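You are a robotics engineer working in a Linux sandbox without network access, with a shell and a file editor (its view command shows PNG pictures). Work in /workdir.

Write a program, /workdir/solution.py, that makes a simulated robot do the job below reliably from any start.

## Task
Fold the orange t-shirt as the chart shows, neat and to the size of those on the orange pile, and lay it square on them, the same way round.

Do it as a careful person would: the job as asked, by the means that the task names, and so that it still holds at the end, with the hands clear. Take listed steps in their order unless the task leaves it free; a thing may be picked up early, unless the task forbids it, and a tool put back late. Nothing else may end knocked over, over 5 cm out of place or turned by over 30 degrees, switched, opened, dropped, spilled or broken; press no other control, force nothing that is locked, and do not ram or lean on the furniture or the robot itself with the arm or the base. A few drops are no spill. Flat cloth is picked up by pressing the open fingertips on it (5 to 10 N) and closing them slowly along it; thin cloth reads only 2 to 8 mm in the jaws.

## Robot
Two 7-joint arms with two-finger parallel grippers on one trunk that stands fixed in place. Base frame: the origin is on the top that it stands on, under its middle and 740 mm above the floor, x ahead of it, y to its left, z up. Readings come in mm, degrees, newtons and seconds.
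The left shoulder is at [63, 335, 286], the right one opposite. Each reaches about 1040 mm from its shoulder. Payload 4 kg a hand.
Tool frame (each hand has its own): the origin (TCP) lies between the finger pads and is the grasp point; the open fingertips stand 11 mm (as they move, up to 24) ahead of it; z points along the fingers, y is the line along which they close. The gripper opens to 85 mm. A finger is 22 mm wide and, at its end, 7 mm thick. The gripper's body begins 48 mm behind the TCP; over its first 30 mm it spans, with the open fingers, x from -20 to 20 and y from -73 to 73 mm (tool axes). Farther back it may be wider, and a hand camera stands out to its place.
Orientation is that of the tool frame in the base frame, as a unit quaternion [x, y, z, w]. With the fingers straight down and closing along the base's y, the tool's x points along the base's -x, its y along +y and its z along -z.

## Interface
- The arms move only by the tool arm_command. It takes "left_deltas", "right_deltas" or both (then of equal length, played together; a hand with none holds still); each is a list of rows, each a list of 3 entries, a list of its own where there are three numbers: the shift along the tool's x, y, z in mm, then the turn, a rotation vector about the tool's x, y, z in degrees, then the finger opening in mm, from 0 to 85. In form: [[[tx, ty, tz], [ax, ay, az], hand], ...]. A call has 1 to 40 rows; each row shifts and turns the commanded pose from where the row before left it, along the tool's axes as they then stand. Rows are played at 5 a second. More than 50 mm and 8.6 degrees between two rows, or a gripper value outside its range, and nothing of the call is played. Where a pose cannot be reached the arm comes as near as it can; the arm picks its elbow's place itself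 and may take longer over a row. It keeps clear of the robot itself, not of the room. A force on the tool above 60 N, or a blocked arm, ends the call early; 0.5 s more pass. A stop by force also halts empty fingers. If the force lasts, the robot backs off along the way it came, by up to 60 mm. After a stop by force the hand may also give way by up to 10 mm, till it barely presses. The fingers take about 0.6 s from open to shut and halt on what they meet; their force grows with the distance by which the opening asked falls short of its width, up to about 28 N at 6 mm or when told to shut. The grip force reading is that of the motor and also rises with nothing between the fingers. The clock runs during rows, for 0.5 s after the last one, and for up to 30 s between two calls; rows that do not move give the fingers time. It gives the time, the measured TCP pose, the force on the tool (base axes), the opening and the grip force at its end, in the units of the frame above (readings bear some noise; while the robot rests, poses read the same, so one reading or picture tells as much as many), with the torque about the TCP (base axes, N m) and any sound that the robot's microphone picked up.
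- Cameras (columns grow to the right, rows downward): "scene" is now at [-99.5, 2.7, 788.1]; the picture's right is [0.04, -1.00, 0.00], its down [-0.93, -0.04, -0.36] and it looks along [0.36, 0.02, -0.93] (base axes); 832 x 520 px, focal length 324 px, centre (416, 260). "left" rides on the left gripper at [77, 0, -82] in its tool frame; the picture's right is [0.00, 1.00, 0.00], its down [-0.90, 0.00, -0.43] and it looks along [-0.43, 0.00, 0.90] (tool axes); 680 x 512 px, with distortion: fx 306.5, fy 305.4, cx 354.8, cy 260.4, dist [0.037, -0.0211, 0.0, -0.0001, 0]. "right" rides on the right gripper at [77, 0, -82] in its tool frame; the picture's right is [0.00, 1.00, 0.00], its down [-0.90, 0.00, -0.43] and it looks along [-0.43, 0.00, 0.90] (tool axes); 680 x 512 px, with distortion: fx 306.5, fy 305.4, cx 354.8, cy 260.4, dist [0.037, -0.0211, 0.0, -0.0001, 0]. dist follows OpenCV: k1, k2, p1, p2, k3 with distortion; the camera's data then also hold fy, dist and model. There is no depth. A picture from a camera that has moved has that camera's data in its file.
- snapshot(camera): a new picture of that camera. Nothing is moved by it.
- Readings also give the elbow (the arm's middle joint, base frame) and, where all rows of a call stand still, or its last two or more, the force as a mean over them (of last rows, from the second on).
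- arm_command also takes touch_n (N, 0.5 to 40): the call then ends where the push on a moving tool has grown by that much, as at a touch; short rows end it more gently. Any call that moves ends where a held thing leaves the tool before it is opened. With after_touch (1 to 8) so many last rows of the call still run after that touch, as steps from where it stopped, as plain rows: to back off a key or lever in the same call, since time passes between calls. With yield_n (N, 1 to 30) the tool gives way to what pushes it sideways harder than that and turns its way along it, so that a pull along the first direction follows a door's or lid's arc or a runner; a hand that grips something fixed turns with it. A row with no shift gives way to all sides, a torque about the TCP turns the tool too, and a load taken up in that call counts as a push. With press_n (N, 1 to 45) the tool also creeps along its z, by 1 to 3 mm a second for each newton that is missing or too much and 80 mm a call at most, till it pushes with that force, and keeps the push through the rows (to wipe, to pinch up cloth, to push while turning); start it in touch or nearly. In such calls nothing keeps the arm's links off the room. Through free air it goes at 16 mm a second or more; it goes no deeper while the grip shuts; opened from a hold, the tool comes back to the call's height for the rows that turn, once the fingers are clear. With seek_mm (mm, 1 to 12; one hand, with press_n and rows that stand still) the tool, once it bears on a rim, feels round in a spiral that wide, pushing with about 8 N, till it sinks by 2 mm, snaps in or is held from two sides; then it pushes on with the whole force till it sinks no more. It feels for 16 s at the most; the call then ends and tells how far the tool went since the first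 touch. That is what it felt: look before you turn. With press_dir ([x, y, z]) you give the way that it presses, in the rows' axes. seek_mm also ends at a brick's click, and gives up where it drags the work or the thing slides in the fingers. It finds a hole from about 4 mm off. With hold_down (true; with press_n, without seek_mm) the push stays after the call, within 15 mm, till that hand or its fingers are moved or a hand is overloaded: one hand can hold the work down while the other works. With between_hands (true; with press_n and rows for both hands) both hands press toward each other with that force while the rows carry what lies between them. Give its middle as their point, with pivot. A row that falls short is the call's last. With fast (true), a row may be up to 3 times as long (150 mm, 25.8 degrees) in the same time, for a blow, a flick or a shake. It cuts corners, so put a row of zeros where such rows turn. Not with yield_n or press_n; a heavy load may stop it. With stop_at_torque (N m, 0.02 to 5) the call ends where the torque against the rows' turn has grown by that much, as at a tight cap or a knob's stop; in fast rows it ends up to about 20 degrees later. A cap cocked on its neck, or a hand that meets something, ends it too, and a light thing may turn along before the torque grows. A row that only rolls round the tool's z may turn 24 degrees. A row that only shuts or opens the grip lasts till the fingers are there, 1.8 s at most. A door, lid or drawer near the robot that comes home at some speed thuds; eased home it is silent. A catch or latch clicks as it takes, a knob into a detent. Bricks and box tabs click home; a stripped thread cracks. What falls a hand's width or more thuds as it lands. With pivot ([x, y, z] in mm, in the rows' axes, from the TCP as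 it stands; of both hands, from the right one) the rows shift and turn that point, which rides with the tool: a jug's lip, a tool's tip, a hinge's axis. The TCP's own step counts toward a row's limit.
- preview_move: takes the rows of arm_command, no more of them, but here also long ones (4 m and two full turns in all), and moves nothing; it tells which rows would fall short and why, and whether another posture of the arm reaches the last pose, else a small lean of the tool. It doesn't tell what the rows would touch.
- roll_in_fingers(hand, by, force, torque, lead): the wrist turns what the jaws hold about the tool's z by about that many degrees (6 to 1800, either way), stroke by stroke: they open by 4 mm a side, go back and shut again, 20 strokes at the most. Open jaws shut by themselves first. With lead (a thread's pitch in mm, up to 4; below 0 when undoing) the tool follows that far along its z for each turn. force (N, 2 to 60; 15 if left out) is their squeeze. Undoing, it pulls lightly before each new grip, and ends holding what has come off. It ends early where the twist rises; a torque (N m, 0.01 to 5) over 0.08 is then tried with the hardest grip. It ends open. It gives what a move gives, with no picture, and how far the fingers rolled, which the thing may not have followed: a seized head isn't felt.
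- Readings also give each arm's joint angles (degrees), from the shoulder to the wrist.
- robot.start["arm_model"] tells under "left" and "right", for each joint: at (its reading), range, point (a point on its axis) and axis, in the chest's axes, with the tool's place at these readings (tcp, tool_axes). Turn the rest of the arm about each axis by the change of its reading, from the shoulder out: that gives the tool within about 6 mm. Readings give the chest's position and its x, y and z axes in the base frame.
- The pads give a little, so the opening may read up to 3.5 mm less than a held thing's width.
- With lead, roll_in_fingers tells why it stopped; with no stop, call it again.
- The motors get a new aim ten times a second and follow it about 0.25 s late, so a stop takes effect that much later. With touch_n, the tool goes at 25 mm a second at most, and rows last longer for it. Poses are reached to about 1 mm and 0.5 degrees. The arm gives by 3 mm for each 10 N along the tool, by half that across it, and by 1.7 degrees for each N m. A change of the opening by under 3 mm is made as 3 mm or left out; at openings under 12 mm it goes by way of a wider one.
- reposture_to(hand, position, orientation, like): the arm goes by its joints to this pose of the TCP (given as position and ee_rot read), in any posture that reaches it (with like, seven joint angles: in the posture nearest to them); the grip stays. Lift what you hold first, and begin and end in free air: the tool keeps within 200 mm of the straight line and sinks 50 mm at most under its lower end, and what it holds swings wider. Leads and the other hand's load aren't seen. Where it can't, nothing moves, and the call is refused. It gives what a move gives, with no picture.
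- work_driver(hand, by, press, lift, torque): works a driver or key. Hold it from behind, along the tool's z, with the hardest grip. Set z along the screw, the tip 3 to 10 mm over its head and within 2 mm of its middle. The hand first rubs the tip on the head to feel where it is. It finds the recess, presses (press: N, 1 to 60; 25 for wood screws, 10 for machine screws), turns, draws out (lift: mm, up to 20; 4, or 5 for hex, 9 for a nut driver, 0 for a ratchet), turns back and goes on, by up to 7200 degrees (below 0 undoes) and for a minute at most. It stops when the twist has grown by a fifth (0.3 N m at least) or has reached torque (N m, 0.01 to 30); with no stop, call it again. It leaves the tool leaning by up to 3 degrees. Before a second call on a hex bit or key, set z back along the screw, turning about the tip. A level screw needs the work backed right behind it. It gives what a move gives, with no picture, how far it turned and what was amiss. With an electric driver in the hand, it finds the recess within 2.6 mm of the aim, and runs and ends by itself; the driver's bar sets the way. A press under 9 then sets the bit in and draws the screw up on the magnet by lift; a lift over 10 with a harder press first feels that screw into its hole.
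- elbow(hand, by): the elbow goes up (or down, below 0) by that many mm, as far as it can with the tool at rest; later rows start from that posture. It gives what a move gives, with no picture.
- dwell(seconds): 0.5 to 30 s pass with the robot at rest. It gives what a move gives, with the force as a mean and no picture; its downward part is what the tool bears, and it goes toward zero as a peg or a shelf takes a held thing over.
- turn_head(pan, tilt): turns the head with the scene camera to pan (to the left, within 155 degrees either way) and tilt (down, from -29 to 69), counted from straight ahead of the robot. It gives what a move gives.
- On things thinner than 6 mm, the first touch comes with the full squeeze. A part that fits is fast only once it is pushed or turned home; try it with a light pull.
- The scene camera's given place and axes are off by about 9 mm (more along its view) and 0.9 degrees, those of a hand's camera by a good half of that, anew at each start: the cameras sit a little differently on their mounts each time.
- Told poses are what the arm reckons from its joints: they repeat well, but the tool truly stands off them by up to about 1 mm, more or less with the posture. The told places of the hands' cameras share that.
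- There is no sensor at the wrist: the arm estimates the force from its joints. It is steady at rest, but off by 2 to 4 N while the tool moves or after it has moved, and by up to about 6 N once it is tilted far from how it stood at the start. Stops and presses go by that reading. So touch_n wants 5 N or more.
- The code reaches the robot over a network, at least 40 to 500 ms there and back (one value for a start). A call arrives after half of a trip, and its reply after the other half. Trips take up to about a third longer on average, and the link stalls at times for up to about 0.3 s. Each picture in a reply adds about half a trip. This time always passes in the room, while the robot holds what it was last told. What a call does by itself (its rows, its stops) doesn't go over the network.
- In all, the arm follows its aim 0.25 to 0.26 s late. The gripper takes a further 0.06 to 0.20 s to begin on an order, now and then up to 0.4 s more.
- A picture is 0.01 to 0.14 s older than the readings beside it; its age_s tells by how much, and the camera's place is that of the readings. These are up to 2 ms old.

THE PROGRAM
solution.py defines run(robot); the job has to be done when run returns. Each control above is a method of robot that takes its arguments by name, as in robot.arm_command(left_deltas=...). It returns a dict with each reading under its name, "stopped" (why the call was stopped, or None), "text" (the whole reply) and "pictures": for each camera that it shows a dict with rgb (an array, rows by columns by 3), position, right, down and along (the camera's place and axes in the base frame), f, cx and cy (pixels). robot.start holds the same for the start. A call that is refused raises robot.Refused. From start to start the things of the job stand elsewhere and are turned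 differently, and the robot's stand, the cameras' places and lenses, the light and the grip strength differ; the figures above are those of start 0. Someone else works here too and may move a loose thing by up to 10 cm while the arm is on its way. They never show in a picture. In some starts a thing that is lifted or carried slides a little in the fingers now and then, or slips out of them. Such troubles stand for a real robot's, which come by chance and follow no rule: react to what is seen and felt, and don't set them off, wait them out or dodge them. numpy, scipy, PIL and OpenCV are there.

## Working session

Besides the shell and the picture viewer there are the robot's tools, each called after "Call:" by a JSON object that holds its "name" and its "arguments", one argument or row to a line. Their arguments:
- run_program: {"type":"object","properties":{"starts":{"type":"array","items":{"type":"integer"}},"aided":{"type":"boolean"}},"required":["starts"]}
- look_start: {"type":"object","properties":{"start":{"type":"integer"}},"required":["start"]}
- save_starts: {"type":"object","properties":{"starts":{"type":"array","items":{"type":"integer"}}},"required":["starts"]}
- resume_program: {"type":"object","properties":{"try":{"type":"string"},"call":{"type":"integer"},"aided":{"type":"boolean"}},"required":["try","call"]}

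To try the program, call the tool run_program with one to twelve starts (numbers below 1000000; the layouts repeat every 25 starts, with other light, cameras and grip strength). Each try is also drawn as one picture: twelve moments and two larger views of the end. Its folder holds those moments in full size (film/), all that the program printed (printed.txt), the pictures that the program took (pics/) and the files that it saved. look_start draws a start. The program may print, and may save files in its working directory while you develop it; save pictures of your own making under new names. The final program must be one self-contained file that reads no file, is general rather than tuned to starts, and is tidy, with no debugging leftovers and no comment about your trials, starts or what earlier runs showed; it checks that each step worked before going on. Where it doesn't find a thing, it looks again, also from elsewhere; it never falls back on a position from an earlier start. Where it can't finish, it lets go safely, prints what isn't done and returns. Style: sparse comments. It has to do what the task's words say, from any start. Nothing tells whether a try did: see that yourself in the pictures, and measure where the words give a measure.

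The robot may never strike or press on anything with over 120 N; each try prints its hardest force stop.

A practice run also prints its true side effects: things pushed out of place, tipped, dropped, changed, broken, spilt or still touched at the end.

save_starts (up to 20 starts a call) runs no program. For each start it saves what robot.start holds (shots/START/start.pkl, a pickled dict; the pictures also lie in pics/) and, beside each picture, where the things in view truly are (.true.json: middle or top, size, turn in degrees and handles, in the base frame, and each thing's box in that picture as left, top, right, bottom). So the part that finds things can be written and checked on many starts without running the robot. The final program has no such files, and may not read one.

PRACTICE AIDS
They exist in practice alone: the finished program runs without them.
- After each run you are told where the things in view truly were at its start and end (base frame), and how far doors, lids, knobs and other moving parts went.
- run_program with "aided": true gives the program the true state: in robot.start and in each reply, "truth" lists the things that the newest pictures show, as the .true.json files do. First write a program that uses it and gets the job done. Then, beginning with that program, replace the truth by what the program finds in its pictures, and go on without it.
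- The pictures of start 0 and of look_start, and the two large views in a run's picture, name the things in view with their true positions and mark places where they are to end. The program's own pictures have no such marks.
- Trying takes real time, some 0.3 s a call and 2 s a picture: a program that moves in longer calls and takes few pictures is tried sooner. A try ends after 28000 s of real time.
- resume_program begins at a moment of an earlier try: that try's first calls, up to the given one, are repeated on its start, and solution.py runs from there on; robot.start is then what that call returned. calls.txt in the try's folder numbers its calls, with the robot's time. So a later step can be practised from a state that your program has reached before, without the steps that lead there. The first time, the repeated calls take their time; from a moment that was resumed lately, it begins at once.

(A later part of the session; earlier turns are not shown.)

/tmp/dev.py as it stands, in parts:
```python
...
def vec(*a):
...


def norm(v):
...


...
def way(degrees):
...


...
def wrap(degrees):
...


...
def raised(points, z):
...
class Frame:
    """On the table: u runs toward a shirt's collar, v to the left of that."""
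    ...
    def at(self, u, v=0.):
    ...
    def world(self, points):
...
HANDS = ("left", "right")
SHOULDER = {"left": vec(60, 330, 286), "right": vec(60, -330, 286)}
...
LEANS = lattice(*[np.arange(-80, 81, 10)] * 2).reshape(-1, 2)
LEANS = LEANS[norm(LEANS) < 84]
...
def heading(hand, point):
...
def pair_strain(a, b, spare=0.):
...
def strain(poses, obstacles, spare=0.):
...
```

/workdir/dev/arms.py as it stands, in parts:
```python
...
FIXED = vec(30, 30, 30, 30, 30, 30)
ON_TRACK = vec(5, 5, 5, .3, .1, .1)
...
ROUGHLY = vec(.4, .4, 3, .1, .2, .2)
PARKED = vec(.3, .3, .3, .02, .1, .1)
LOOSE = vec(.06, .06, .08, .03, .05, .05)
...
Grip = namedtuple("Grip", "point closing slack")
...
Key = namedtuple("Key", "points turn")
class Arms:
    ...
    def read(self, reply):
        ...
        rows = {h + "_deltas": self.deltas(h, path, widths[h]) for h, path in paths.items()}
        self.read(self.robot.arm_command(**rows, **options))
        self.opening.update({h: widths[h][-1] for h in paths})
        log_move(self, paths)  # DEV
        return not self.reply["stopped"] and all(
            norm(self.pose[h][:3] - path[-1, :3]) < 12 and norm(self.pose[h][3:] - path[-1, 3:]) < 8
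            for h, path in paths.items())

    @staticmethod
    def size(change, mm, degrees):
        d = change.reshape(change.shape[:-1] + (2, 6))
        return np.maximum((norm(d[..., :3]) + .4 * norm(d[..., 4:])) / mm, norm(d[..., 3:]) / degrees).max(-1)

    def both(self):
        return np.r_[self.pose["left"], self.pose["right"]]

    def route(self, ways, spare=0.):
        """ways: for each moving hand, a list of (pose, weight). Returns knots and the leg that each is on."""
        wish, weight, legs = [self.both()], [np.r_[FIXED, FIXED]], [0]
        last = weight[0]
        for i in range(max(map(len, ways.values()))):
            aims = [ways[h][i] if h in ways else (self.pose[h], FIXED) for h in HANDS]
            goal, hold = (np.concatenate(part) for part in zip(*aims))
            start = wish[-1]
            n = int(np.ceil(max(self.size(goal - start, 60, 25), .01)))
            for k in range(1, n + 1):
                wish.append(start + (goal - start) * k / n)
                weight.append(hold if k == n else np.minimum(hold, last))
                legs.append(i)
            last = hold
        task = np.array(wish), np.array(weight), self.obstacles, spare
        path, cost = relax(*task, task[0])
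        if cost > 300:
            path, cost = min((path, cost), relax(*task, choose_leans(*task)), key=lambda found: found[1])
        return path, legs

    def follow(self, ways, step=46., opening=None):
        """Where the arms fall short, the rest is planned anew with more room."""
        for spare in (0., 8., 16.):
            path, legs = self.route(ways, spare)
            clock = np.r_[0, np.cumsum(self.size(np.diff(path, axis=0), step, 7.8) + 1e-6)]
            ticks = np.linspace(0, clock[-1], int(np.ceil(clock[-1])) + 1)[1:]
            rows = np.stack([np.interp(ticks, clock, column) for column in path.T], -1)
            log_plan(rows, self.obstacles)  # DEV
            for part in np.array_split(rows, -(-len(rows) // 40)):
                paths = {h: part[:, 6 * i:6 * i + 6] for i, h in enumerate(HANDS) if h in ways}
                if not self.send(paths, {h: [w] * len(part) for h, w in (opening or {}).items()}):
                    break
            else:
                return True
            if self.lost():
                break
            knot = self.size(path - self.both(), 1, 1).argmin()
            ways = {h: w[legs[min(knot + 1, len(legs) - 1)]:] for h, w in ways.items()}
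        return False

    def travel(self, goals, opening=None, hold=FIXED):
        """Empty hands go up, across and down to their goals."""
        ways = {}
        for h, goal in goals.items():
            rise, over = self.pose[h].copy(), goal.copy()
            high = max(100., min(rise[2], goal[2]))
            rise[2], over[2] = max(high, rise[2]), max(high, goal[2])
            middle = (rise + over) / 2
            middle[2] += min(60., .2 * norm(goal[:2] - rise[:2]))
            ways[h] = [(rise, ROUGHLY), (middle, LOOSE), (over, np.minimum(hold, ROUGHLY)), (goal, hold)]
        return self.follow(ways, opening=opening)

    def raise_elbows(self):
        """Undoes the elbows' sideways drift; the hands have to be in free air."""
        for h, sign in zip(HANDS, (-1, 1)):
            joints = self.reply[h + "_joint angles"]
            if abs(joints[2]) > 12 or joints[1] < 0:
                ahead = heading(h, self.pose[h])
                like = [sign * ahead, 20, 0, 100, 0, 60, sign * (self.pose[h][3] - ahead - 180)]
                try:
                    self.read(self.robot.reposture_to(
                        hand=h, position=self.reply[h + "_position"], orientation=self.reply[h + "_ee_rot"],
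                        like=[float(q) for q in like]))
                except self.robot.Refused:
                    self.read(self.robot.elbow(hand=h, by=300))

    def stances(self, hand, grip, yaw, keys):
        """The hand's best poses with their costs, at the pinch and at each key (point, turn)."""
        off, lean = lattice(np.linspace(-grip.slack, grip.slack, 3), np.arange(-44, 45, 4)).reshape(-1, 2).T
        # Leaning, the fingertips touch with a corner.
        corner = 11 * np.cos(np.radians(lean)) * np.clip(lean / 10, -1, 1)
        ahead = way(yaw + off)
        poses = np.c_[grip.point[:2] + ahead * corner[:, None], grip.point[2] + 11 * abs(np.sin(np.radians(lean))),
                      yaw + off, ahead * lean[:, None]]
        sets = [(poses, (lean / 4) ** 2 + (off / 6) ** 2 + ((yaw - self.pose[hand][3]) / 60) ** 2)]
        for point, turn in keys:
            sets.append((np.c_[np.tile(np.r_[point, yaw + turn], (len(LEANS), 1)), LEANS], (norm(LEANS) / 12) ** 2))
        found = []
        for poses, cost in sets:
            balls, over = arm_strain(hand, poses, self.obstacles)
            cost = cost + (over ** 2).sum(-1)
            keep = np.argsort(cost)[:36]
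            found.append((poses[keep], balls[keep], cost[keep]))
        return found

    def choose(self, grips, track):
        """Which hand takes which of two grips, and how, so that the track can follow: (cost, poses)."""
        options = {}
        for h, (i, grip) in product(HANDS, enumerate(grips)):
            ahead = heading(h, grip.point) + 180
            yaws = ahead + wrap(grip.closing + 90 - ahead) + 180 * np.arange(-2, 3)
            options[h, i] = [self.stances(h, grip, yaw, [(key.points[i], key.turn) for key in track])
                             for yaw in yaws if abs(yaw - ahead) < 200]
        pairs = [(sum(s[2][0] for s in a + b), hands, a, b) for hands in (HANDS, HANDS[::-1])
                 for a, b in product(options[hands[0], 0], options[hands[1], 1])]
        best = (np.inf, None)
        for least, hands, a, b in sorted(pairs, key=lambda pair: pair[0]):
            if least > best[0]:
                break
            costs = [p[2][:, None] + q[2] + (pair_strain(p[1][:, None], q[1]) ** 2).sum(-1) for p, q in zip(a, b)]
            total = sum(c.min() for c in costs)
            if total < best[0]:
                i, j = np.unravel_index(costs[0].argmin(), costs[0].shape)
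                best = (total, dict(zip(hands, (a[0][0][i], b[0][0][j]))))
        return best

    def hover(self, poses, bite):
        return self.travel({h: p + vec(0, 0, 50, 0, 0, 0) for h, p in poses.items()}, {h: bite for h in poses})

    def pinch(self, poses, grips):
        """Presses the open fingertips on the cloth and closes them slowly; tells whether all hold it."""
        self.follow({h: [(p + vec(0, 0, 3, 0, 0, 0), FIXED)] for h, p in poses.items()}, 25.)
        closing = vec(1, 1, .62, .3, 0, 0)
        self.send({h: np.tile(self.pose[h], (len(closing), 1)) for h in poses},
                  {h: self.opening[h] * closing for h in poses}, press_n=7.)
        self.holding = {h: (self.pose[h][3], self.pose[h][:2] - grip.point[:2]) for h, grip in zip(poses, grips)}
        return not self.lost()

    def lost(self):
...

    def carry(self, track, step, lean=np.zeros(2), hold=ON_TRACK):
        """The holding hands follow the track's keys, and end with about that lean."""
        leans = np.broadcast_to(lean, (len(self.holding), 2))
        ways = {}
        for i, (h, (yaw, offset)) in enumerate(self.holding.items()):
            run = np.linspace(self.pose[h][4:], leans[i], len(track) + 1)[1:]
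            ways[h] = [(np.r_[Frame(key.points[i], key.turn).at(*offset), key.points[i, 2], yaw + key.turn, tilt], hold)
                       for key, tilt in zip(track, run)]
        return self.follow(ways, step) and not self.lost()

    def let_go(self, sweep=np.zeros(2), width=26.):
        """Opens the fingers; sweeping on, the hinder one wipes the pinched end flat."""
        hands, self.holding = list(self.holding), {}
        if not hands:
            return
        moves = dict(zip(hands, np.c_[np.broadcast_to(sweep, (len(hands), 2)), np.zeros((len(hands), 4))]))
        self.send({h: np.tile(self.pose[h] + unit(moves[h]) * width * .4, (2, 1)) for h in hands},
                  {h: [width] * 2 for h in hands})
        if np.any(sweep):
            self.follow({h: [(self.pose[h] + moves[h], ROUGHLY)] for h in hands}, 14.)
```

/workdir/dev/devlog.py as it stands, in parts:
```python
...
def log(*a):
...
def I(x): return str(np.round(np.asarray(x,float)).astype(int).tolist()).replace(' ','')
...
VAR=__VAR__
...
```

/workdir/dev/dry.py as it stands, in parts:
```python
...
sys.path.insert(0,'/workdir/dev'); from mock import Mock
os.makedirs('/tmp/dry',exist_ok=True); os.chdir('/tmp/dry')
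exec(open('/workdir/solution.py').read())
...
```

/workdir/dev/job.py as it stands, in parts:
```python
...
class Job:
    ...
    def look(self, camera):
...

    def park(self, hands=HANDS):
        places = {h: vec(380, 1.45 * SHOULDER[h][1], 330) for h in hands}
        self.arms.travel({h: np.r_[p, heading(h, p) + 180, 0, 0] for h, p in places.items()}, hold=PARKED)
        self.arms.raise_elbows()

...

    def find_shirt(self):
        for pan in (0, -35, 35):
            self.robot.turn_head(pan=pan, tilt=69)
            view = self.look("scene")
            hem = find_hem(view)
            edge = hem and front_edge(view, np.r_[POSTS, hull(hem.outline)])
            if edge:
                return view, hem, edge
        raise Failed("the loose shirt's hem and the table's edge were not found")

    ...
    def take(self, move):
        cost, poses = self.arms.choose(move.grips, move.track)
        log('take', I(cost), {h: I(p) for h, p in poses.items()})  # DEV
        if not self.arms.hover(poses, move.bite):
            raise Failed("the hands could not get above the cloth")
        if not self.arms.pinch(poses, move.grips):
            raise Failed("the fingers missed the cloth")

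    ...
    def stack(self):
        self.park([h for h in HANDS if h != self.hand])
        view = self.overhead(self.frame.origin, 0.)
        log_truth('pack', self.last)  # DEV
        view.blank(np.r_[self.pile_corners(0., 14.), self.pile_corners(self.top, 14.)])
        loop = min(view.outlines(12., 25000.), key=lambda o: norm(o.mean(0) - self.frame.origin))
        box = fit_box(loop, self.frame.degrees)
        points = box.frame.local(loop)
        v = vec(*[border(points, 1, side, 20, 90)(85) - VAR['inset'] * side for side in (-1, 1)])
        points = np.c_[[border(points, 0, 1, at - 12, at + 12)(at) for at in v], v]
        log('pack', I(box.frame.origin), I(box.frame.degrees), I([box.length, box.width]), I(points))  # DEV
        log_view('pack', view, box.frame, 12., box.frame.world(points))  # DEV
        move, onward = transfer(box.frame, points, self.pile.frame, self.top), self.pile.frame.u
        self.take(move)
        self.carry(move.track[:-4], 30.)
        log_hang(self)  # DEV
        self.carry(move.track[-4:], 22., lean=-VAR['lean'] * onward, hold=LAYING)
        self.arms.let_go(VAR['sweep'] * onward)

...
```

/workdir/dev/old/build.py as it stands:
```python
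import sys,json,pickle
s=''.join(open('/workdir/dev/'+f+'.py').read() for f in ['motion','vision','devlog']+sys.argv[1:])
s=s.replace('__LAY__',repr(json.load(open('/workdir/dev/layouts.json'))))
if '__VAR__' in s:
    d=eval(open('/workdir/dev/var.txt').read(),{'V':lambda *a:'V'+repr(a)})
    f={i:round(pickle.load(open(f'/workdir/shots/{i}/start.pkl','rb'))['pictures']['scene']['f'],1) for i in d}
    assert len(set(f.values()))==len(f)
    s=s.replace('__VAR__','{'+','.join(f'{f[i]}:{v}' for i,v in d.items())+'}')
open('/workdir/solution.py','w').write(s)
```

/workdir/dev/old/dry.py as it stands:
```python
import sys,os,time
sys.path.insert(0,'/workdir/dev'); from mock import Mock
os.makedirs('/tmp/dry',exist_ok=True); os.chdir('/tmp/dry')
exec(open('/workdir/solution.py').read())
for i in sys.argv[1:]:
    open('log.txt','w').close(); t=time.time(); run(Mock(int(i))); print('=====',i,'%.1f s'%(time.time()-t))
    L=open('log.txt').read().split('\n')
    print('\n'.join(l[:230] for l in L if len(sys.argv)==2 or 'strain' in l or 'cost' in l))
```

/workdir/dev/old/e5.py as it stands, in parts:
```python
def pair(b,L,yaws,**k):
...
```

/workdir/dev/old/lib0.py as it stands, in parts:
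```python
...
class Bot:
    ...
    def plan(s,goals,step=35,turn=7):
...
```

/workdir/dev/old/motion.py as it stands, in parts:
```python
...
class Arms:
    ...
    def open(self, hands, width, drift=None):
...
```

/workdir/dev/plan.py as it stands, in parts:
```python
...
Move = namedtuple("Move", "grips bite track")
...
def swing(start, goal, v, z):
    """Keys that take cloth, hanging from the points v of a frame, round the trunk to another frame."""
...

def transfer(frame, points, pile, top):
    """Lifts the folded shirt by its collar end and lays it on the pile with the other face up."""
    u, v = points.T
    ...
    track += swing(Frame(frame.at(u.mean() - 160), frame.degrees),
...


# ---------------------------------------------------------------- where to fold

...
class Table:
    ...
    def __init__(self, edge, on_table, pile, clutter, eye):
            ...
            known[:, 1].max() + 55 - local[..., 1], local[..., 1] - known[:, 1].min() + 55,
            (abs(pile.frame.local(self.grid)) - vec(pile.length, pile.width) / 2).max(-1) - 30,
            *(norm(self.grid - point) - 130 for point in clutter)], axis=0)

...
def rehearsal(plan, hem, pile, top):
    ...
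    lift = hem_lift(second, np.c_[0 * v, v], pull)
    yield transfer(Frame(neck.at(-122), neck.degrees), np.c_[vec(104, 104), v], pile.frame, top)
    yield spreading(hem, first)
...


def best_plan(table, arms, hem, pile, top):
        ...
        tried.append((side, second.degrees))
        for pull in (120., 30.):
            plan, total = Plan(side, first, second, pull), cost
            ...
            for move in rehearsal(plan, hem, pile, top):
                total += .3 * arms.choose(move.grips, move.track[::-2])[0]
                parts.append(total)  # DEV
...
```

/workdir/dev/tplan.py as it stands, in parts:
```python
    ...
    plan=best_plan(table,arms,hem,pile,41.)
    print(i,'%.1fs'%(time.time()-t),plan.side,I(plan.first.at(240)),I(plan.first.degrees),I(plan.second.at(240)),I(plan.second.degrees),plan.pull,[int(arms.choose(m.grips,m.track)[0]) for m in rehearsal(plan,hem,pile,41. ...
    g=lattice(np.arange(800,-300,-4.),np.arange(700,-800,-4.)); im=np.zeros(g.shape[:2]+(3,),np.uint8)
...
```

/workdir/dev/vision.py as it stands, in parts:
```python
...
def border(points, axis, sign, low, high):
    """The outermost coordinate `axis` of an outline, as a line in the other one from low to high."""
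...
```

```bash
cd /workdir && python3 - <<'E'
s=open('dev/job.py').read()
a=s.index('    def park('); b=s.index('    def find_shirt')
s=s[:a]+'''    @staticmethod
    def parked():
        places = {h: vec(380, 1.45 * SHOULDER[h][1], 330) for h in HANDS}
        return {h: np.r_[p, heading(h, p) + 180, 0, 0] for h, p in places.items()}

    def park(self):
        self.arms.travel(self.parked(), hold=PARKED)
        self.arms.raise_elbows()

    def overhead(self, point, turn):
        """A picture by the measuring hand, turned that far from its easiest pose."""
        yaw = heading(self.hand, point) + 180 + turn
        pose = np.r_[point - 45 * way(yaw), 320, yaw, 0, 0]
        self.arms.travel({**self.parked(), self.hand: pose}, {self.hand: 85.}, ROUGHLY)
        return self.look(self.hand)

'''+s[b:]
s=s.replace('''        self.park([h for h in HANDS if h != self.hand])
        view = self.overhead(self.frame.origin, 0.)
''','''        view = self.overhead(self.frame.origin, 0.)
        self.arms.raise_elbows()
''').replace('''        self.park([h for h in HANDS if h != self.hand])
''','')
open('dev/job.py','w').write(s)
E
python3 dev/build.py && (python3 dev/dry.py 0 9 13 18 20 7 > /tmp/a.txt 2>&1 &  sed 's#/tmp/dry#/tmp/dry2#g' dev/dry.py > /tmp/dry2.py; python3 /tmp/dry2.py 1 3 16 17 23 8 > /tmp/b.txt 2>&1; wait; cat /tmp/a.txt /tmp/b.txt | cut -c1-170)
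```

```text
===== 0 7.2 s sim 143
   plan strain 10 row 18/18 pair (9, 16) at [113,-203,58,180,12,0,259,-176,56,190,0,0]
   plan strain 9 row 5/14 L ball/cap (2, 1) at [138,223,196,187,18,5,209,140,159,202,-7,-3]
   plan strain 9 row 6/27 L ball/cap (0, 2) at [123,-365,162,133,-49,-19,28,-640,149,107,17,5]
plan 1 [210,70] 96 [140,40] 100 120.0 315 [29,16,5,15,2,16] BEST
===== 9 8.8 s sim 145
   plan strain 15 row 18/18 pair (16, 9) at [270,157,57,166,-4,1,129,194,58,176,12,-1]
   plan strain 10 row 1/2 pair (16, 9) at [270,157,33,166,-4,1,129,194,35,176,12,-1]
   plan strain 12 row 16/16 L ball/cap (2, 2) at [81,-437,63,254,-34,-15,51,-583,63,245,-1,-5]
   plan strain 14 row 1/3 L ball/cap (2, 2) at [65,-443,63,248,-36,-17,28,-578,63,244,-2,-4]
plan -1 [210,-70] 260 [140,-50] 256 120.0 253 [39,13,6,12,2,15] BEST
===== 13 11.7 s sim 145
   plan strain 13 row 8/26 pair (2, 2) at [146,232,189,67,12,9,218,141,164,206,-4,-6]
plan 1 [210,70] 100 [170,40] 100 120.0 153 [13,9,7,12,1,16] BEST
===== 18 8.0 s sim 135
   plan strain 13 row 19/55 R bend at [391,26,490,148,7,-5,206,-252,490,148,5,5]
   plan strain 8 row 8/27 pair (2, 2) at [174,257,192,59,3,8,262,170,166,203,-6,-5]
plan 1 [210,60] 100 [210,60] 100 120.0 86 [31,16,4,13,1] BEST
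===== 20 8.5 s sim 142
   plan strain 10 row 18/18 pair (9, 16) at [112,-203,58,180,12,0,260,-175,56,190,0,0]
   plan strain 8 row 1/3 L ball/cap (8, 3) at [13,-488,63,104,-35,-22,19,-634,63,94,22,1]
plan 1 [210,70] 96 [140,40] 100 120.0 281 [22,18,5,15,2,16] BEST
===== 7 12.0 s sim 149
   plan strain 8 row 1/4 R near at [237,-153,33,170,4,22,75,-124,33,350,3,-4]
plan -1 [210,-70] 260 [180,-40] 260 120.0 147 [14,11,5,12,1,15] BEST
===== 1 9.2 s sim 138
   plan strain 10 row 45/50 R ball/cap (0, 2) at [257,22,135,152,10,0,96,-273,135,332,-40,-30]
   plan strain 10 row 1/4 L ball/cap (4, 6) at [53,-93,20,-22,-12,-3,376,-193,20,152,-10,-19]
   plan strain 11 row 16/20 pair (2, 2) at [67,-37,159,84,5,0,153,-78,155,217,-20,-22]
   plan strain 18 row 5/11 R ball/cap (0, 5) at [0,-123,88,62,0,0,69,11,88,232,-43,-24]
   plan strain 15 row 9/16 pair (9, 15) at [205,-231,159,62,-7,1,274,-98,159,232,-23,0]
plan -1 [260,-170] 332 [260,-170] 332 120.0 65 [10,15,34,5,2] BEST
===== 3 9.5 s sim 148
   plan strain 12 row 16/22 R ball/cap (2, 6) at [170,-68,165,146,-6,4,57,13,168,273,6,-16]
   plan strain 7 row 1/4 R ball/cap (4, 0) at [320,-13,20,132,-14,-17,58,187,20,314,-25,2]
   plan strain 20 row 15/16 pair (9, 16) at [155,-127,52,198,-8,17,284,-51,52,210,-16,11]
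   plan strain 8 row 3/18 pair (9, 15) at [182,-121,129,205,-11,23,330,-90,127,211,-17,11]
plan -1 [230,60] 312 [180,-30] 300 120.0 1762 [19,8,5,11,7,2] BEST
===== 16 10.6 s sim 152
   plan strain 12 row 49/50 L ball/cap (6, 6) at [-19,99,30,134,2,-3,246,306,30,308,-4,5]
   plan strain 7 row 8/21 pair (5, 6) at [235,3,209,146,-2,1,120,-84,210,252,1,-8]
   plan strain 19 row 15/16 pair (9, 16) at [155,-127,52,198,-9,17,284,-50,52,210,-16,11]
   plan strain 7 row 3/18 pair (4, 3) at [184,-122,133,207,-14,28,329,-92,125,210,-19,11]
   plan strain 8 row 18/24 pair (2, 2) at [195,7,192,67,5,-4,290,-52,160,217,-1,3]
   plan strain 78 row 15/17 pair (9, 8) at [511,-449,85,137,29,-25,394,-340,85,315,10,-14]
plan -1 [240,40] 308 [180,-30] 300 120.0 1342 [18,11,5,12,7,2] BEST
===== 17 10.9 s sim 146
   plan strain 27 row 6/16 pair (9, 11) at [205,-260,189,44,-4,-5,320,-156,189,222,-12,7]
plan -1 [370,-210] 312 [320,-270] 312 120.0 154 [24,20,5,1,1,1] BEST
===== 23 8.4 s sim 161
   plan strain 11 row 47/48 L ball/cap (6, 6) at [-14,106,31,130,2,-1,265,294,31,304,0,2]
   plan strain 14 row 21/21 pair (15, 9) at [241,-144,56,124,0,0,52,138,57,304,-2,3]
   plan strain 12 row 4/16 L ball/cap (4, 6) at [43,70,199,40,-10,-1,166,140,199,200,-14,18]
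   plan strain 83 row 12/16 pair (10, 9) at [525,-388,118,141,29,-15,401,-287,118,321,12,-7]
plan -1 [240,30] 304 [170,-10] 300 120.0 390 [13,10,24,27,8,2] BEST
===== 8 11.0 s sim 142
   plan strain 39 row 4/17 pair (9, 15) at [151,-186,199,227,-2,8,254,-80,199,226,-12,0]
plan -1 [340,-190] 316 [300,-230] 316 120.0 137 [14,18,6,5,1,1] BEST
```

```bash
cd /workdir && python3 - <<'E'
s=open('dev/arms.py').read()
s=s.replace('''    def route(self, ways, spare=0.):
        """ways: for each moving hand, a list of (pose, weight). Returns knots and the leg that each is on."""
        wish, weight, legs = [self.both()], [np.r_[FIXED, FIXED]], [0]
''','''    def route(self, ways, spare=0., poses=None):
        """ways: for each moving hand, a list of (pose, weight). Returns knots, their legs and the cost."""
        poses = poses or self.pose
        wish, weight, legs = [np.r_[poses["left"], poses["right"]]], [np.r_[FIXED, FIXED]], [0]
''')
s=s.replace("else (self.pose[h], FIXED) for h in HANDS]","else (poses[h], FIXED) for h in HANDS]")
s=s.replace("        return path, legs\n","        return path, legs, cost\n").replace("path, legs = self.route(ways, spare)","path, legs, _ = self.route(ways, spare)")
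a=s.index('    def travel('); b=s.index('    def raise_elbows')
s=s[:a]+'''    def travel(self, goals, opening=None, hold=FIXED):
        """Empty hands go up, across and down to their goals; one after the other, if they would meet."""
        ways = {}
        for h, goal in goals.items():
            rise, over = self.pose[h].copy(), goal.copy()
            high = max(100., min(rise[2], goal[2]))
            rise[2], over[2] = max(high, rise[2]), max(high, goal[2])
            middle = (rise + over) / 2
            middle[2] += min(60., .2 * norm(goal[:2] - rise[:2]))
            ways[h] = [(rise, ROUGHLY), (middle, LOOSE), (over, np.minimum(hold, ROUGHLY)), (goal, hold)]
        choices = []
        for first in (None, *goals):
            choice = {h: [w[k] for k in ((0, 1, 2, 2, 2, 3) if h == first else (0, 0, 0, 1, 2, 3))]
                      for h, w in ways.items()} if first else ways
            choices.append((strain(self.route(choice)[0], self.obstacles).max(), choice))
            if choices[-1][0] < 9:
                break
        return self.follow(min(choices, key=lambda c: c[0])[1], opening=opening)

'''+s[b:]
s=s.replace('''            sets.append((np.c_[np.tile(np.r_[point, yaw + turn], (len(LEANS), 1)), LEANS], (norm(LEANS) / 12) ** 2))
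''','''            easy = heading(hand, point) + 180
            twisted = np.clip(yaw + turn, easy - 145, easy + 145)
            poses = np.c_[np.tile(np.r_[point, twisted], (len(LEANS), 1)), LEANS]
            sets.append((poses, (norm(LEANS) / 12) ** 2 + ((twisted - yaw - turn) / 4) ** 2))
''')
a=s.index('    def choose('); b=s.index('    def hover(')
s=s[:a]+'''    def holds(self, grips, track, count):
        """The best ways for the two hands to take two grips, judged at each key by itself: (cost, poses)."""
        options = {}
        for h, (i, grip) in product(HANDS, enumerate(grips)):
            ahead = heading(h, grip.point) + 180
            yaws = ahead + wrap(grip.closing + 90 - ahead) + 180 * np.arange(-2, 3)
            options[h, i] = [self.stances(h, grip, yaw, [(key.points[i], key.turn) for key in track])
                             for yaw in yaws if abs(yaw - ahead) < 200]
        pairs = [(sum(s[2][0] for s in a + b), hands, a, b) for hands in (HANDS, HANDS[::-1])
                 for a, b in product(options[hands[0], 0], options[hands[1], 1])]
        found = []
        for least, hands, a, b in sorted(pairs, key=lambda pair: pair[0]):
            if len(found) >= count and least > found[count - 1][0]:
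                break
            costs = [p[2][:, None] + q[2] + (pair_strain(p[1][:, None], q[1], 12.) ** 2).sum(-1) for p, q in zip(a, b)]
            i, j = np.unravel_index(costs[0].argmin(), costs[0].shape)
            found.append((sum(c.min() for c in costs), dict(zip(hands, (a[0][0][i], b[0][0][j])))))
            found.sort(key=lambda hold: hold[0])
        return found[:count]

    def choose(self, grips, track):
        """The hands' poses for two grips, in the grips' order, from which they can best follow the track."""
        best = (np.inf, None)
        for cost, poses in self.holds(grips, track, 4):
            if cost < best[0]:
                ways = self.along(self.grasp(poses, grips), track, np.zeros(2), ON_TRACK)
                best = min(best, (cost + self.route(ways, 0., poses)[2], poses), key=lambda hold: hold[0])
                log('   hold', I(cost), I(best[0]), {h: I(p) for h, p in poses.items()})  # DEV
        return best[1]

    @staticmethod
    def grasp(poses, grips):
        return {h: (pose, pose[:2] - grip.point[:2]) for (h, pose), grip in zip(poses.items(), grips)}

    @staticmethod
    def along(holding, track, lean, hold, poses=None):
        """The ways of holding hands through the track's keys; they end with about that lean."""
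        ways = {}
        for i, (h, (pinch, offset)) in enumerate(holding.items()):
            leans = np.linspace((poses[h] if poses else pinch)[4:], lean, len(track) + 1)[1:]
            ways[h] = [(np.r_[Frame(key.points[i], key.turn).at(*offset), key.points[i, 2], pinch[3] + key.turn, tilt],
                        hold) for key, tilt in zip(track, leans)]
        return ways

'''+s[b:]
s=s.replace("        self.holding = {h: (self.pose[h][3], self.pose[h][:2] - grip.point[:2]) for h, grip in zip(poses, grips)}\n","        self.holding = self.grasp({h: self.pose[h] for h in poses}, grips)\n")
a=s.index('    def carry('); b=s.index('    def let_go(')
s=s[:a]+'''    def carry(self, track, step, lean=np.zeros(2), hold=ON_TRACK):
        return self.follow(self.along(self.holding, track, lean, hold, self.pose), step) and not self.lost()

'''+s[b:]
open('dev/arms.py','w').write(s)
s=open('dev/plan.py').read()
s=s.replace("arms.choose(move.grips, move.track[::-2])[0]","arms.holds(move.grips, move.track[::-2], 1)[0][0]")
open('dev/plan.py','w').write(s)
s=open('dev/tplan.py').read()
s=s.replace("arms.choose(m.grips,m.track)[0]","arms.holds(m.grips,m.track,1)[0][0]")
open('dev/tplan.py','w').write(s)
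s=open('dev/job.py').read()
s=s.replace("cost, poses = self.arms.choose","poses = self.arms.choose").replace("log('take', I(cost), ","log('take', ")
open('dev/job.py','w').write(s)
E
cat > dev/dry2.sh <<'E'
#!/bin/bash
cd /workdir; A=(); B=(); k=0; for s in "$@"; do if ((k++%2)); then B+=($s); else A+=($s); fi; done
sed 's#/tmp/dry#/tmp/dry2#g' dev/dry.py > /tmp/dry2.py
OMP_NUM_THREADS=1 OPENBLAS_NUM_THREADS=1 python3 dev/dry.py "${A[@]}" > /tmp/a.txt 2>&1 &
OMP_NUM_THREADS=1 OPENBLAS_NUM_THREADS=1 python3 /tmp/dry2.py "${B[@]}" > /tmp/b.txt 2>&1; wait; cat /tmp/a.txt /tmp/b.txt | grep -v -E 'strain ([7-9]|1[01]) ' | cut -c1-150
E
chmod +x dev/dry2.sh; python3 dev/build.py && dev/dry2.sh 0 9 13 18 20 7 1 3 16 17 23 8 6 24
```

```text
===== 0 9.6 s sim 144
plan 1 [210,70] 96 [140,40] 100 120.0 315 [31,63,8,15,2,16] BEST
===== 13 10.4 s sim 142
   plan strain 13 row 5/14 pair (4, 5) at [156,230,190,197,18,8,221,150,162,206,-17,-19]
plan 1 [210,70] 100 [170,40] 100 120.0 153 [14,42,9,12,2,16] BEST
===== 20 9.0 s sim 143
plan 1 [210,70] 96 [140,40] 100 120.0 281 [24,66,8,15,2,16] BEST
===== 1 9.7 s sim 137
plan -1 [260,-170] 332 [260,-170] 332 30.0 65 [12,18,43,5,2] BEST
===== 16 9.7 s sim 151
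   plan strain 25 row 15/16 pair (9, 16) at [156,-128,51,198,-8,18,277,-55,51,210,-18,9]
   plan strain 79 row 15/17 pair (9, 8) at [510,-449,85,137,29,-25,393,-340,85,315,10,-14]
plan -1 [240,40] 308 [180,-30] 300 120.0 1342 [22,12,7,15,7,4] BEST
===== 23 11.4 s sim 157
   plan strain 76 row 13/17 pair (10, 9) at [524,-390,115,141,26,-17,399,-290,115,321,12,-6]
plan -1 [240,30] 304 [170,-10] 300 120.0 390 [14,11,24,28,11,8] BEST
===== 6 13.6 s sim 164
   plan strain 55 row 33/42 pair (4, 7) at [96,256,222,95,10,19,115,240,100,218,9,38]
   plan strain 37 row 5/11 R roll at [-30,170,84,34,28,19,102,260,84,224,6,42]
   plan strain 69 row 5/19 L ball/cap (9, 6) at [34,74,199,40,20,17,166,165,199,224,-3,42]
   plan strain 74 row 7/16 pair (10, 9) at [531,-397,182,134,29,-20,419,-282,182,314,15,-8]
plan -1 [230,60] 308 [170,0] 304 120.0 723 [19,10,73,14,11,5] BEST
===== 9 9.6 s sim 141
plan 1 [210,70] 96 [140,40] 100 120.0 259 [41,63,8,15,2,16] BEST
===== 18 12.0 s sim 135
   plan strain 13 row 19/55 R bend at [391,26,490,148,7,-5,206,-252,490,148,5,5]
plan 1 [210,60] 100 [210,60] 100 120.0 86 [40,49,4,13,2] BEST
===== 7 12.2 s sim 150

plan -1 [210,-70] 260 [180,-40] 260 120.0 147 [15,13,8,12,1,15] BEST
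===== 3 9.8 s sim 154
   plan strain 25 row 15/16 pair (9, 16) at [156,-128,51,198,-8,18,277,-56,51,210,-18,9]
   plan strain 85 row 16/18 pair (9, 8) at [459,-467,80,125,20,-29,368,-336,80,306,9,-7]
plan -1 [230,60] 312 [180,-30] 300 120.0 1762 [23,8,7,12,7,4] BEST
===== 17 10.4 s sim 141
plan -1 [370,-210] 312 [320,-270] 312 120.0 154 [29,21,10,1,1,1] BEST
===== 8 15.8 s sim 141
plan -1 [340,-190] 316 [300,-230] 316 120.0 137 [24,19,10,5,1,1] BEST
===== 24 16.8 s sim 145
plan -1 [350,-200] 316 [340,-230] 316 120.0 134 [27,21,11,1,1,1] BEST
```

```bash
cd /workdir && python3 dev/dry.py 16 | grep -v -E '^##' | sed -n '7,22p;48,200p' | cut -c1-150; python3 dev/build.py dev /tmp/dev.py; python3 dev/tplan.py 3 6 16 23
```

```text
t=22.4 r=0  | l [380,478,330,205,0,0] e0/0 F[0,0,0] w85.0 | r [339,-49,320,185,0,0] e0/0 F[0,0,0] w85.0
survey hand right [0.0, -0.0, 0.0, 0.0, 0.0, 0.0] scene [0.1, 0.0, 0.7, -0.0, 0.0, 0.0] top 41.6 pile [498,-345] -133.0 [231,207] [-43,0] edge -324 -1
   hem err [[2,-5],[-3,5]]
   pile err [0,0] 0.0
plan -1 [240,40] 308 [180,-30] 300 120.0 1342 [22,12,7,15,7,4] BEST
plan -1 [240,40] 308 [180,-30] 300 30.0 1342 [25,12,8,15,7] 
   hold 59 463 {'left': '[237,70,3,22,0,0]', 'right': '[340,-180,3,202,0,0]'}
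   hold 95 373 {'right': '[247,74,6,202,15,6]', 'left': '[330,-184,5,22,-11,-5]'}
   hold 171 373 {'right': '[247,74,6,202,15,6]', 'left': '[330,-184,5,202,-11,-5]'}
take {'right': '[247,74,6,202,15,6]', 'left': '[330,-184,5,22,-11,-5]'}
t=28.0 r=7  | l [330,-184,55,22,-11,-5] e0/0 F[0,0,0] w40.0 | r [247,74,56,202,15,6] e0/0 F[0,0,0] w40.0
t=29.0 r=7  | l [330,-184,8,22,-11,-5] e0/0 F[0,0,0] w40.0 | r [247,74,9,202,15,6] e0/0 F[0,0,0] w40.0
t=30.8 r=7  | r [247,74,9,202,15,6] e0/0 F[0,0,0] w3 | l [330,-184,8,22,-11,-5] e0/0 F[0,0,0] w3
t=36.2 r=7  | l [513,-115,490,91,9,-25] e0/0 F[0,0,0] w3 | r [185,-101,490,271,12,10] e0/0 F[0,0,0] w3
t=41.6 r=7  | l [242,311,14,128,-11,0] e0/0 F[0,0,0] w3 | r [-36,121,14,308,-16,-14] e0/0 F[0,0,0] w3
t=42.6 r=7  | r [-36,121,14,308,-16,-14] e0/0 F[0,0,0] w36.0 | l [242,311,14,128,-11,0] e0/0 F[0,0,0] w36.0
t=84.0 r=8  | l [211,254,56,120,-8,14] e0/0 F[0,0,0] w36.0 | r [456,-28,53,120,0,0] e0/0 F[0,0,0] w36.0
t=85.0 r=8  | l [211,254,9,120,-8,14] e0/0 F[0,0,0] w36.0 | r [456,-28,6,120,0,0] e0/0 F[0,0,0] w36.0
t=86.8 r=8  | l [211,254,9,120,-8,14] e0/0 F[0,0,0] w3 | r [456,-28,6,120,0,0] e0/0 F[0,0,0] w3
t=90.0 r=9  | l [106,194,20,120,19,19] e0/0 F[0,0,0] w3 | r [250,-148,20,120,9,-3] e0/0 F[0,0,0] w3
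t=91.0 r=9  | l [97,188,20,120,19,19] e0/0 F[0,0,0] w26.0 | r [241,-153,20,120,9,-3] e0/0 F[0,0,0] w26.0
t=92.2 r=9  | l [63,169,20,120,19,14] e0/0 F[0,0,0] w26.0 | r [207,-172,20,120,5,-9] e0/0 F[0,0,0] w26.0
t=95.6 r=9  | l [380,478,330,205,-1,0] e0/0 F[0,0,0] w26.0 | r [380,-478,330,155,0,0] e0/0 F[0,0,0] w26.0
strip ['-104', '-104', '-104', '-104', '104', '104', '104', '104']
   hold 33 92 {'left': '[3,137,8,30,10,6]', 'right': '[129,209,7,210,-3,-2]'}
   hold 34 55 {'left': '[4,135,8,200,11,4]', 'right': '[125,207,8,210,-7,-4]'}
take {'left': '[4,135,8,200,11,4]', 'right': '[125,207,8,210,-7,-4]'}
t=99.8 r=9  | l [4,135,58,200,11,4] e0/0 F[0,0,0] w36.0 | r [125,207,58,210,-7,-4] e0/0 F[0,0,0] w36.0
t=100.8 r=9  | l [4,135,11,200,11,4] e0/0 F[0,0,0] w36.0 | r [125,207,11,210,-7,-4] e0/0 F[0,0,0] w36.0
t=102.6 r=9  | l [4,135,11,200,11,4] e0/0 F[0,0,0] w3 | r [125,207,11,210,-7,-4] e0/0 F[0,0,0] w3
t=105.2 r=9  | l [11,124,195,200,7,5] e0/0 F[0,0,0] w3 | r [132,196,195,210,-11,5] e0/0 F[0,0,0] w3
neck True [-2,0] [-2,1] 0
   plan strain 25 row 15/16 pair (9, 16) at [156,-128,51,198,-8,18,277,-55,51,210,-18,9]
t=109.0 r=10  | l [160,-135,33,197,-13,23] e0/0 F[0,0,0] w3 | r [281,-63,33,210,-17,8] e0/0 F[0,0,0] w3
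t=110.0 r=10  | l [166,-144,33,197,-13,23] e0/0 F[0,0,0] w26.0 | r [286,-72,33,210,-17,8] e0/0 F[0,0,0] w26.0
t=111.2 r=10  | l [186,-179,33,197,-13,24] e0/0 F[0,0,0] w26.0 | r [306,-107,33,210,-17,8] e0/0 F[0,0,0] w26.0
   plan strain 10 row 3/18 pair (9, 15) at [182,-121,131,202,-13,22,323,-92,126,211,-21,7]
t=115.4 r=10  | l [380,479,330,206,0,0] e0/0 F[0,0,0] w26.0 | r [195,13,320,248,-1,0] e0/0 F[0,0,0] w85.0
pack [181,-27] -60 [234,205] [[107,-80],[107,80]]
   hold 118 654 {'left': '[159,-149,8,30,0,0]', 'right': '[298,-70,8,210,0,0]'}
take {'left': '[159,-149,8,30,0,0]', 'right': '[298,-70,8,210,0,0]'}
t=120.8 r=11  | l [159,-149,58,30,0,0] e0/0 F[0,0,0] w48.0 | r [298,-70,58,210,0,0] e0/0 F[0,0,0] w48.0
t=121.8 r=11  | l [159,-149,11,30,0,0] e0/0 F[0,0,0] w48.0 | r [298,-70,11,210,0,0] e0/0 F[0,0,0] w48.0
t=123.6 r=11  | l [159,-149,11,30,0,0] e0/0 F[0,0,0] w3 | r [298,-70,11,210,0,0] e0/0 F[0,0,0] w3
t=130.6 r=11  | l [644,-306,287,137,66,1] e0/0 F[0,0,0] w3 | r [527,-197,287,317,0,0] e0/0 F[0,0,0] w3
   plan strain 79 row 15/17 pair (9, 8) at [510,-449,85,137,29,-25,393,-340,85,315,10,-14]
t=134.6 r=11  | l [497,-463,64,137,16,-32] e0/0 F[0,0,0] w3 | r [380,-354,64,316,16,-1] e0/0 F[0,0,0] w3
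t=135.6 r=11  | l [490,-471,64,137,16,-32] e0/0 F[0,0,0] w26.0 | r [373,-362,64,316,16,-1] e0/0 F[0,0,0] w26.0
t=137.0 r=11  | l [465,-499,64,137,13,-38] e0/0 F[0,0,0] w26.0 | r [345,-391,64,316,11,-1] e0/0 F[0,0,0] w26.0
t=142.4 r=12  | l [380,479,330,205,0,0] e0/0 F[0,0,0] w26.0 | r [543,-347,320,178,0,0] e0/0 F[0,0,0] w85.0
end ('[-5,6]', '[215,193]', '[-2,4]')
t=146.6 r=12  | r [388,-243,130,317,0,0] e0/0 F[0,0,0] w85.0
t=151.4 r=12  | l [380,478,330,205,0,0] e0/0 F[0,0,0] w26.0 | r [380,-479,330,155,0,0] e0/0 F[0,0,0] w85.0

3 3.5s -1 [230,60] 312 [180,-30] 300 120.0 [136, 45, 34, 61, 32, 28]
6 3.4s -1 [240,40] 308 [180,-10] 304 120.0 [109, 64, 117, 77, 45, 23]
16 3.6s -1 [240,40] 308 [180,-30] 300 120.0 [117, 61, 34, 77, 32, 29]
23 4.7s -1 [240,30] 304 [170,-20] 296 120.0 [72, 57, 40, 100, 33, 31]
```

View /workdir/pics/t.png

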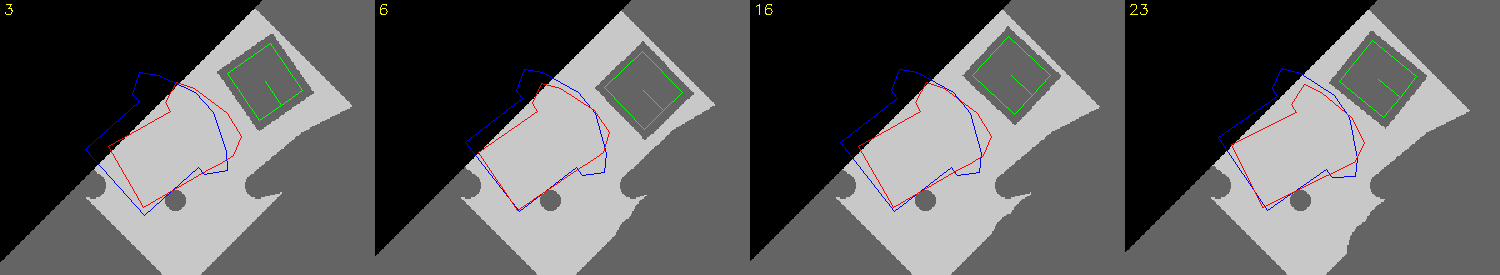

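```bash
cd /workdir && python3 - <<'E'
s=open('dev/arms.py').read()
s=s.replace('''            leans = np.linspace((poses[h] if poses else pinch)[4:], lean, len(track) + 1)[1:]
''','''            leans = np.linspace((poses[h] if poses else pinch)[4:], np.broadcast_to(lean, (2, 2))[i], len(track) + 1)[1:]
''')
open('dev/arms.py','w').write(s)
s=open('dev/plan.py').read()
a=s.index('def transfer('); b=s.index('# ---------------------------------------------------------------- where')
s=s[:a]+'''def transfer(frame, corners, pile, top):
    """Lifts the folded shirt by its collar end and lays it on the pile with the other face up."""
    inward = 180 + VAR['dir'] * vec(-1, 1)
    points = corners - vec(*VAR['spot']) * vec((1, -1), (1, 1))
    grips = [Grip(raised(p, 8.), frame.degrees + d, 10.) for p, d in zip(frame.world(points), inward)]
    u, v = points.T
    track = [Key(raised(frame.at(u - back, v), z), 0.) for back, z in ((30, 90), (105, 190))]
    track += swing(Frame(frame.at(u.mean() - 150), frame.degrees),
                   Frame(pile.at(u.mean() - 223), pile.degrees + 180), v, top + 245)
    track += [Key(raised(pile.at(u - back, -v), top + z), track[-1].turn)
              for back, z in ((218, 190), (123, 125), (43, 60), (VAR['back'], VAR['zend']))]
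    return Move(grips, VAR['bite'], track)


'''+s[b:]
s=s.replace("np.c_[vec(104, 104), v], pile.frame, top)","vec((104, -crease), (104, crease)), pile.frame, top)")
s=s.replace(".max(-1) - 30,",".max(-1) - 24,")
open('dev/plan.py','w').write(s)
s=open('dev/job.py').read()
s=s.replace('''(85) - VAR['inset'] * side for side in (-1, 1)])
        points = np.c_[[border(points, 0, 1, at - 12, at + 12)(at) for at in v], v]''','''(85) for side in (-1, 1)])
        points = np.c_[[border(points, 0, 1, at - 12, at + 12)(at) for at in v - vec(-22, 22)], v]''')
s=s.replace("self.top), self.pile.frame.u","self.top), way(self.pile.frame.degrees + VAR['dir'] * vec(1, -1))")
open('dev/job.py','w').write(s)
E
cat > dev/var.txt <<'E'
BASE=dict(hem=-39,back=8,zend=22,bite=48.,dir=0,spot=(12,22),lean=22,sweep=40)
S=dict(dir=90,spot=(26,10),back=0,bite=44.); D=dict(dir=45,spot=(18,18),back=5,bite=50.)
PER={2:{},0:{},17:{},4:dict(bite=40.,spot=(9,18)),13:S,9:S,3:S,8:S,7:D,20:D,16:D,1:D}
E
python3 dev/build.py && dev/dry2.sh 2 0 17 4 13 9 3 8 7 20 16 1
```

```text
===== 2 11.3 s sim 131
plan 1 [210,60] 100 [210,60] 100 120.0 100 [34,42,4,13,2] BEST
===== 17 12.9 s sim 142
plan -1 [370,-210] 312 [320,-270] 312 120.0 154 [29,21,10,1,1,1] BEST
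===== 13 12.4 s sim 148
   plan strain 39 row 15/27 pair (4, 7) at [216,335,277,128,7,10,203,201,212,228,-16,10]
   plan strain 41 row 12/19 pair (4, 7) at [147,296,241,131,-2,12,226,190,167,279,-9,9]
plan 1 [210,70] 100 [170,40] 100 30.0 153 [20,42,9,12,2,16] BEST
===== 3 9.3 s sim 151
   plan strain 25 row 15/16 pair (9, 16) at [156,-128,51,198,-8,18,277,-56,51,210,-18,9]
plan -1 [230,60] 312 [180,-30] 300 120.0 1762 [7,8,7,12,7,4] BEST
===== 7 12.4 s sim 151

plan -1 [210,-70] 260 [180,-40] 260 120.0 147 [21,13,8,12,1,15] BEST
===== 16 7.1 s sim 142
   plan strain 14 row 11/17 pair (4, 3) at [182,94,205,123,1,-5,257,-2,180,197,-8,7]
plan 1 [290,-30] 136 [240,-90] 136 120.0 1232 [5,2,5,1,1,7] BEST
===== 0 10.1 s sim 144
plan 1 [210,70] 96 [140,40] 100 120.0 315 [31,63,8,15,2,16] BEST
===== 4 12.1 s sim 133
plan 1 [210,60] 100 [210,60] 100 120.0 146 [40,43,4,15,2] BEST
===== 9 11.8 s sim 143
   plan strain 20 row 6/15 pair (4, 5) at [165,280,193,197,5,9,209,218,145,205,-30,-12]
   plan strain 41 row 11/17 pair (4, 7) at [132,285,239,129,1,15,196,195,170,284,-6,17]
plan 1 [210,70] 96 [140,40] 100 30.0 259 [68,63,8,15,2,16] BEST
===== 8 14.8 s sim 140
plan -1 [340,-190] 316 [300,-230] 316 120.0 137 [11,19,10,5,1,1] BEST
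===== 20 9.3 s sim 148
plan -1 [210,-70] 264 [140,-40] 260 120.0 278 [36,18,8,15,1,16] BEST
===== 1 11.0 s sim 129
plan -1 [270,-170] 328 [270,-170] 328 30.0 94 [13,18,18,3,1] BEST
```

```bash
cd /workdir && sed -i 's/for pull in (120., 30.):/for pull in (120.,):/' dev/plan.py && python3 dev/build.py
```

```text
(no output)
```

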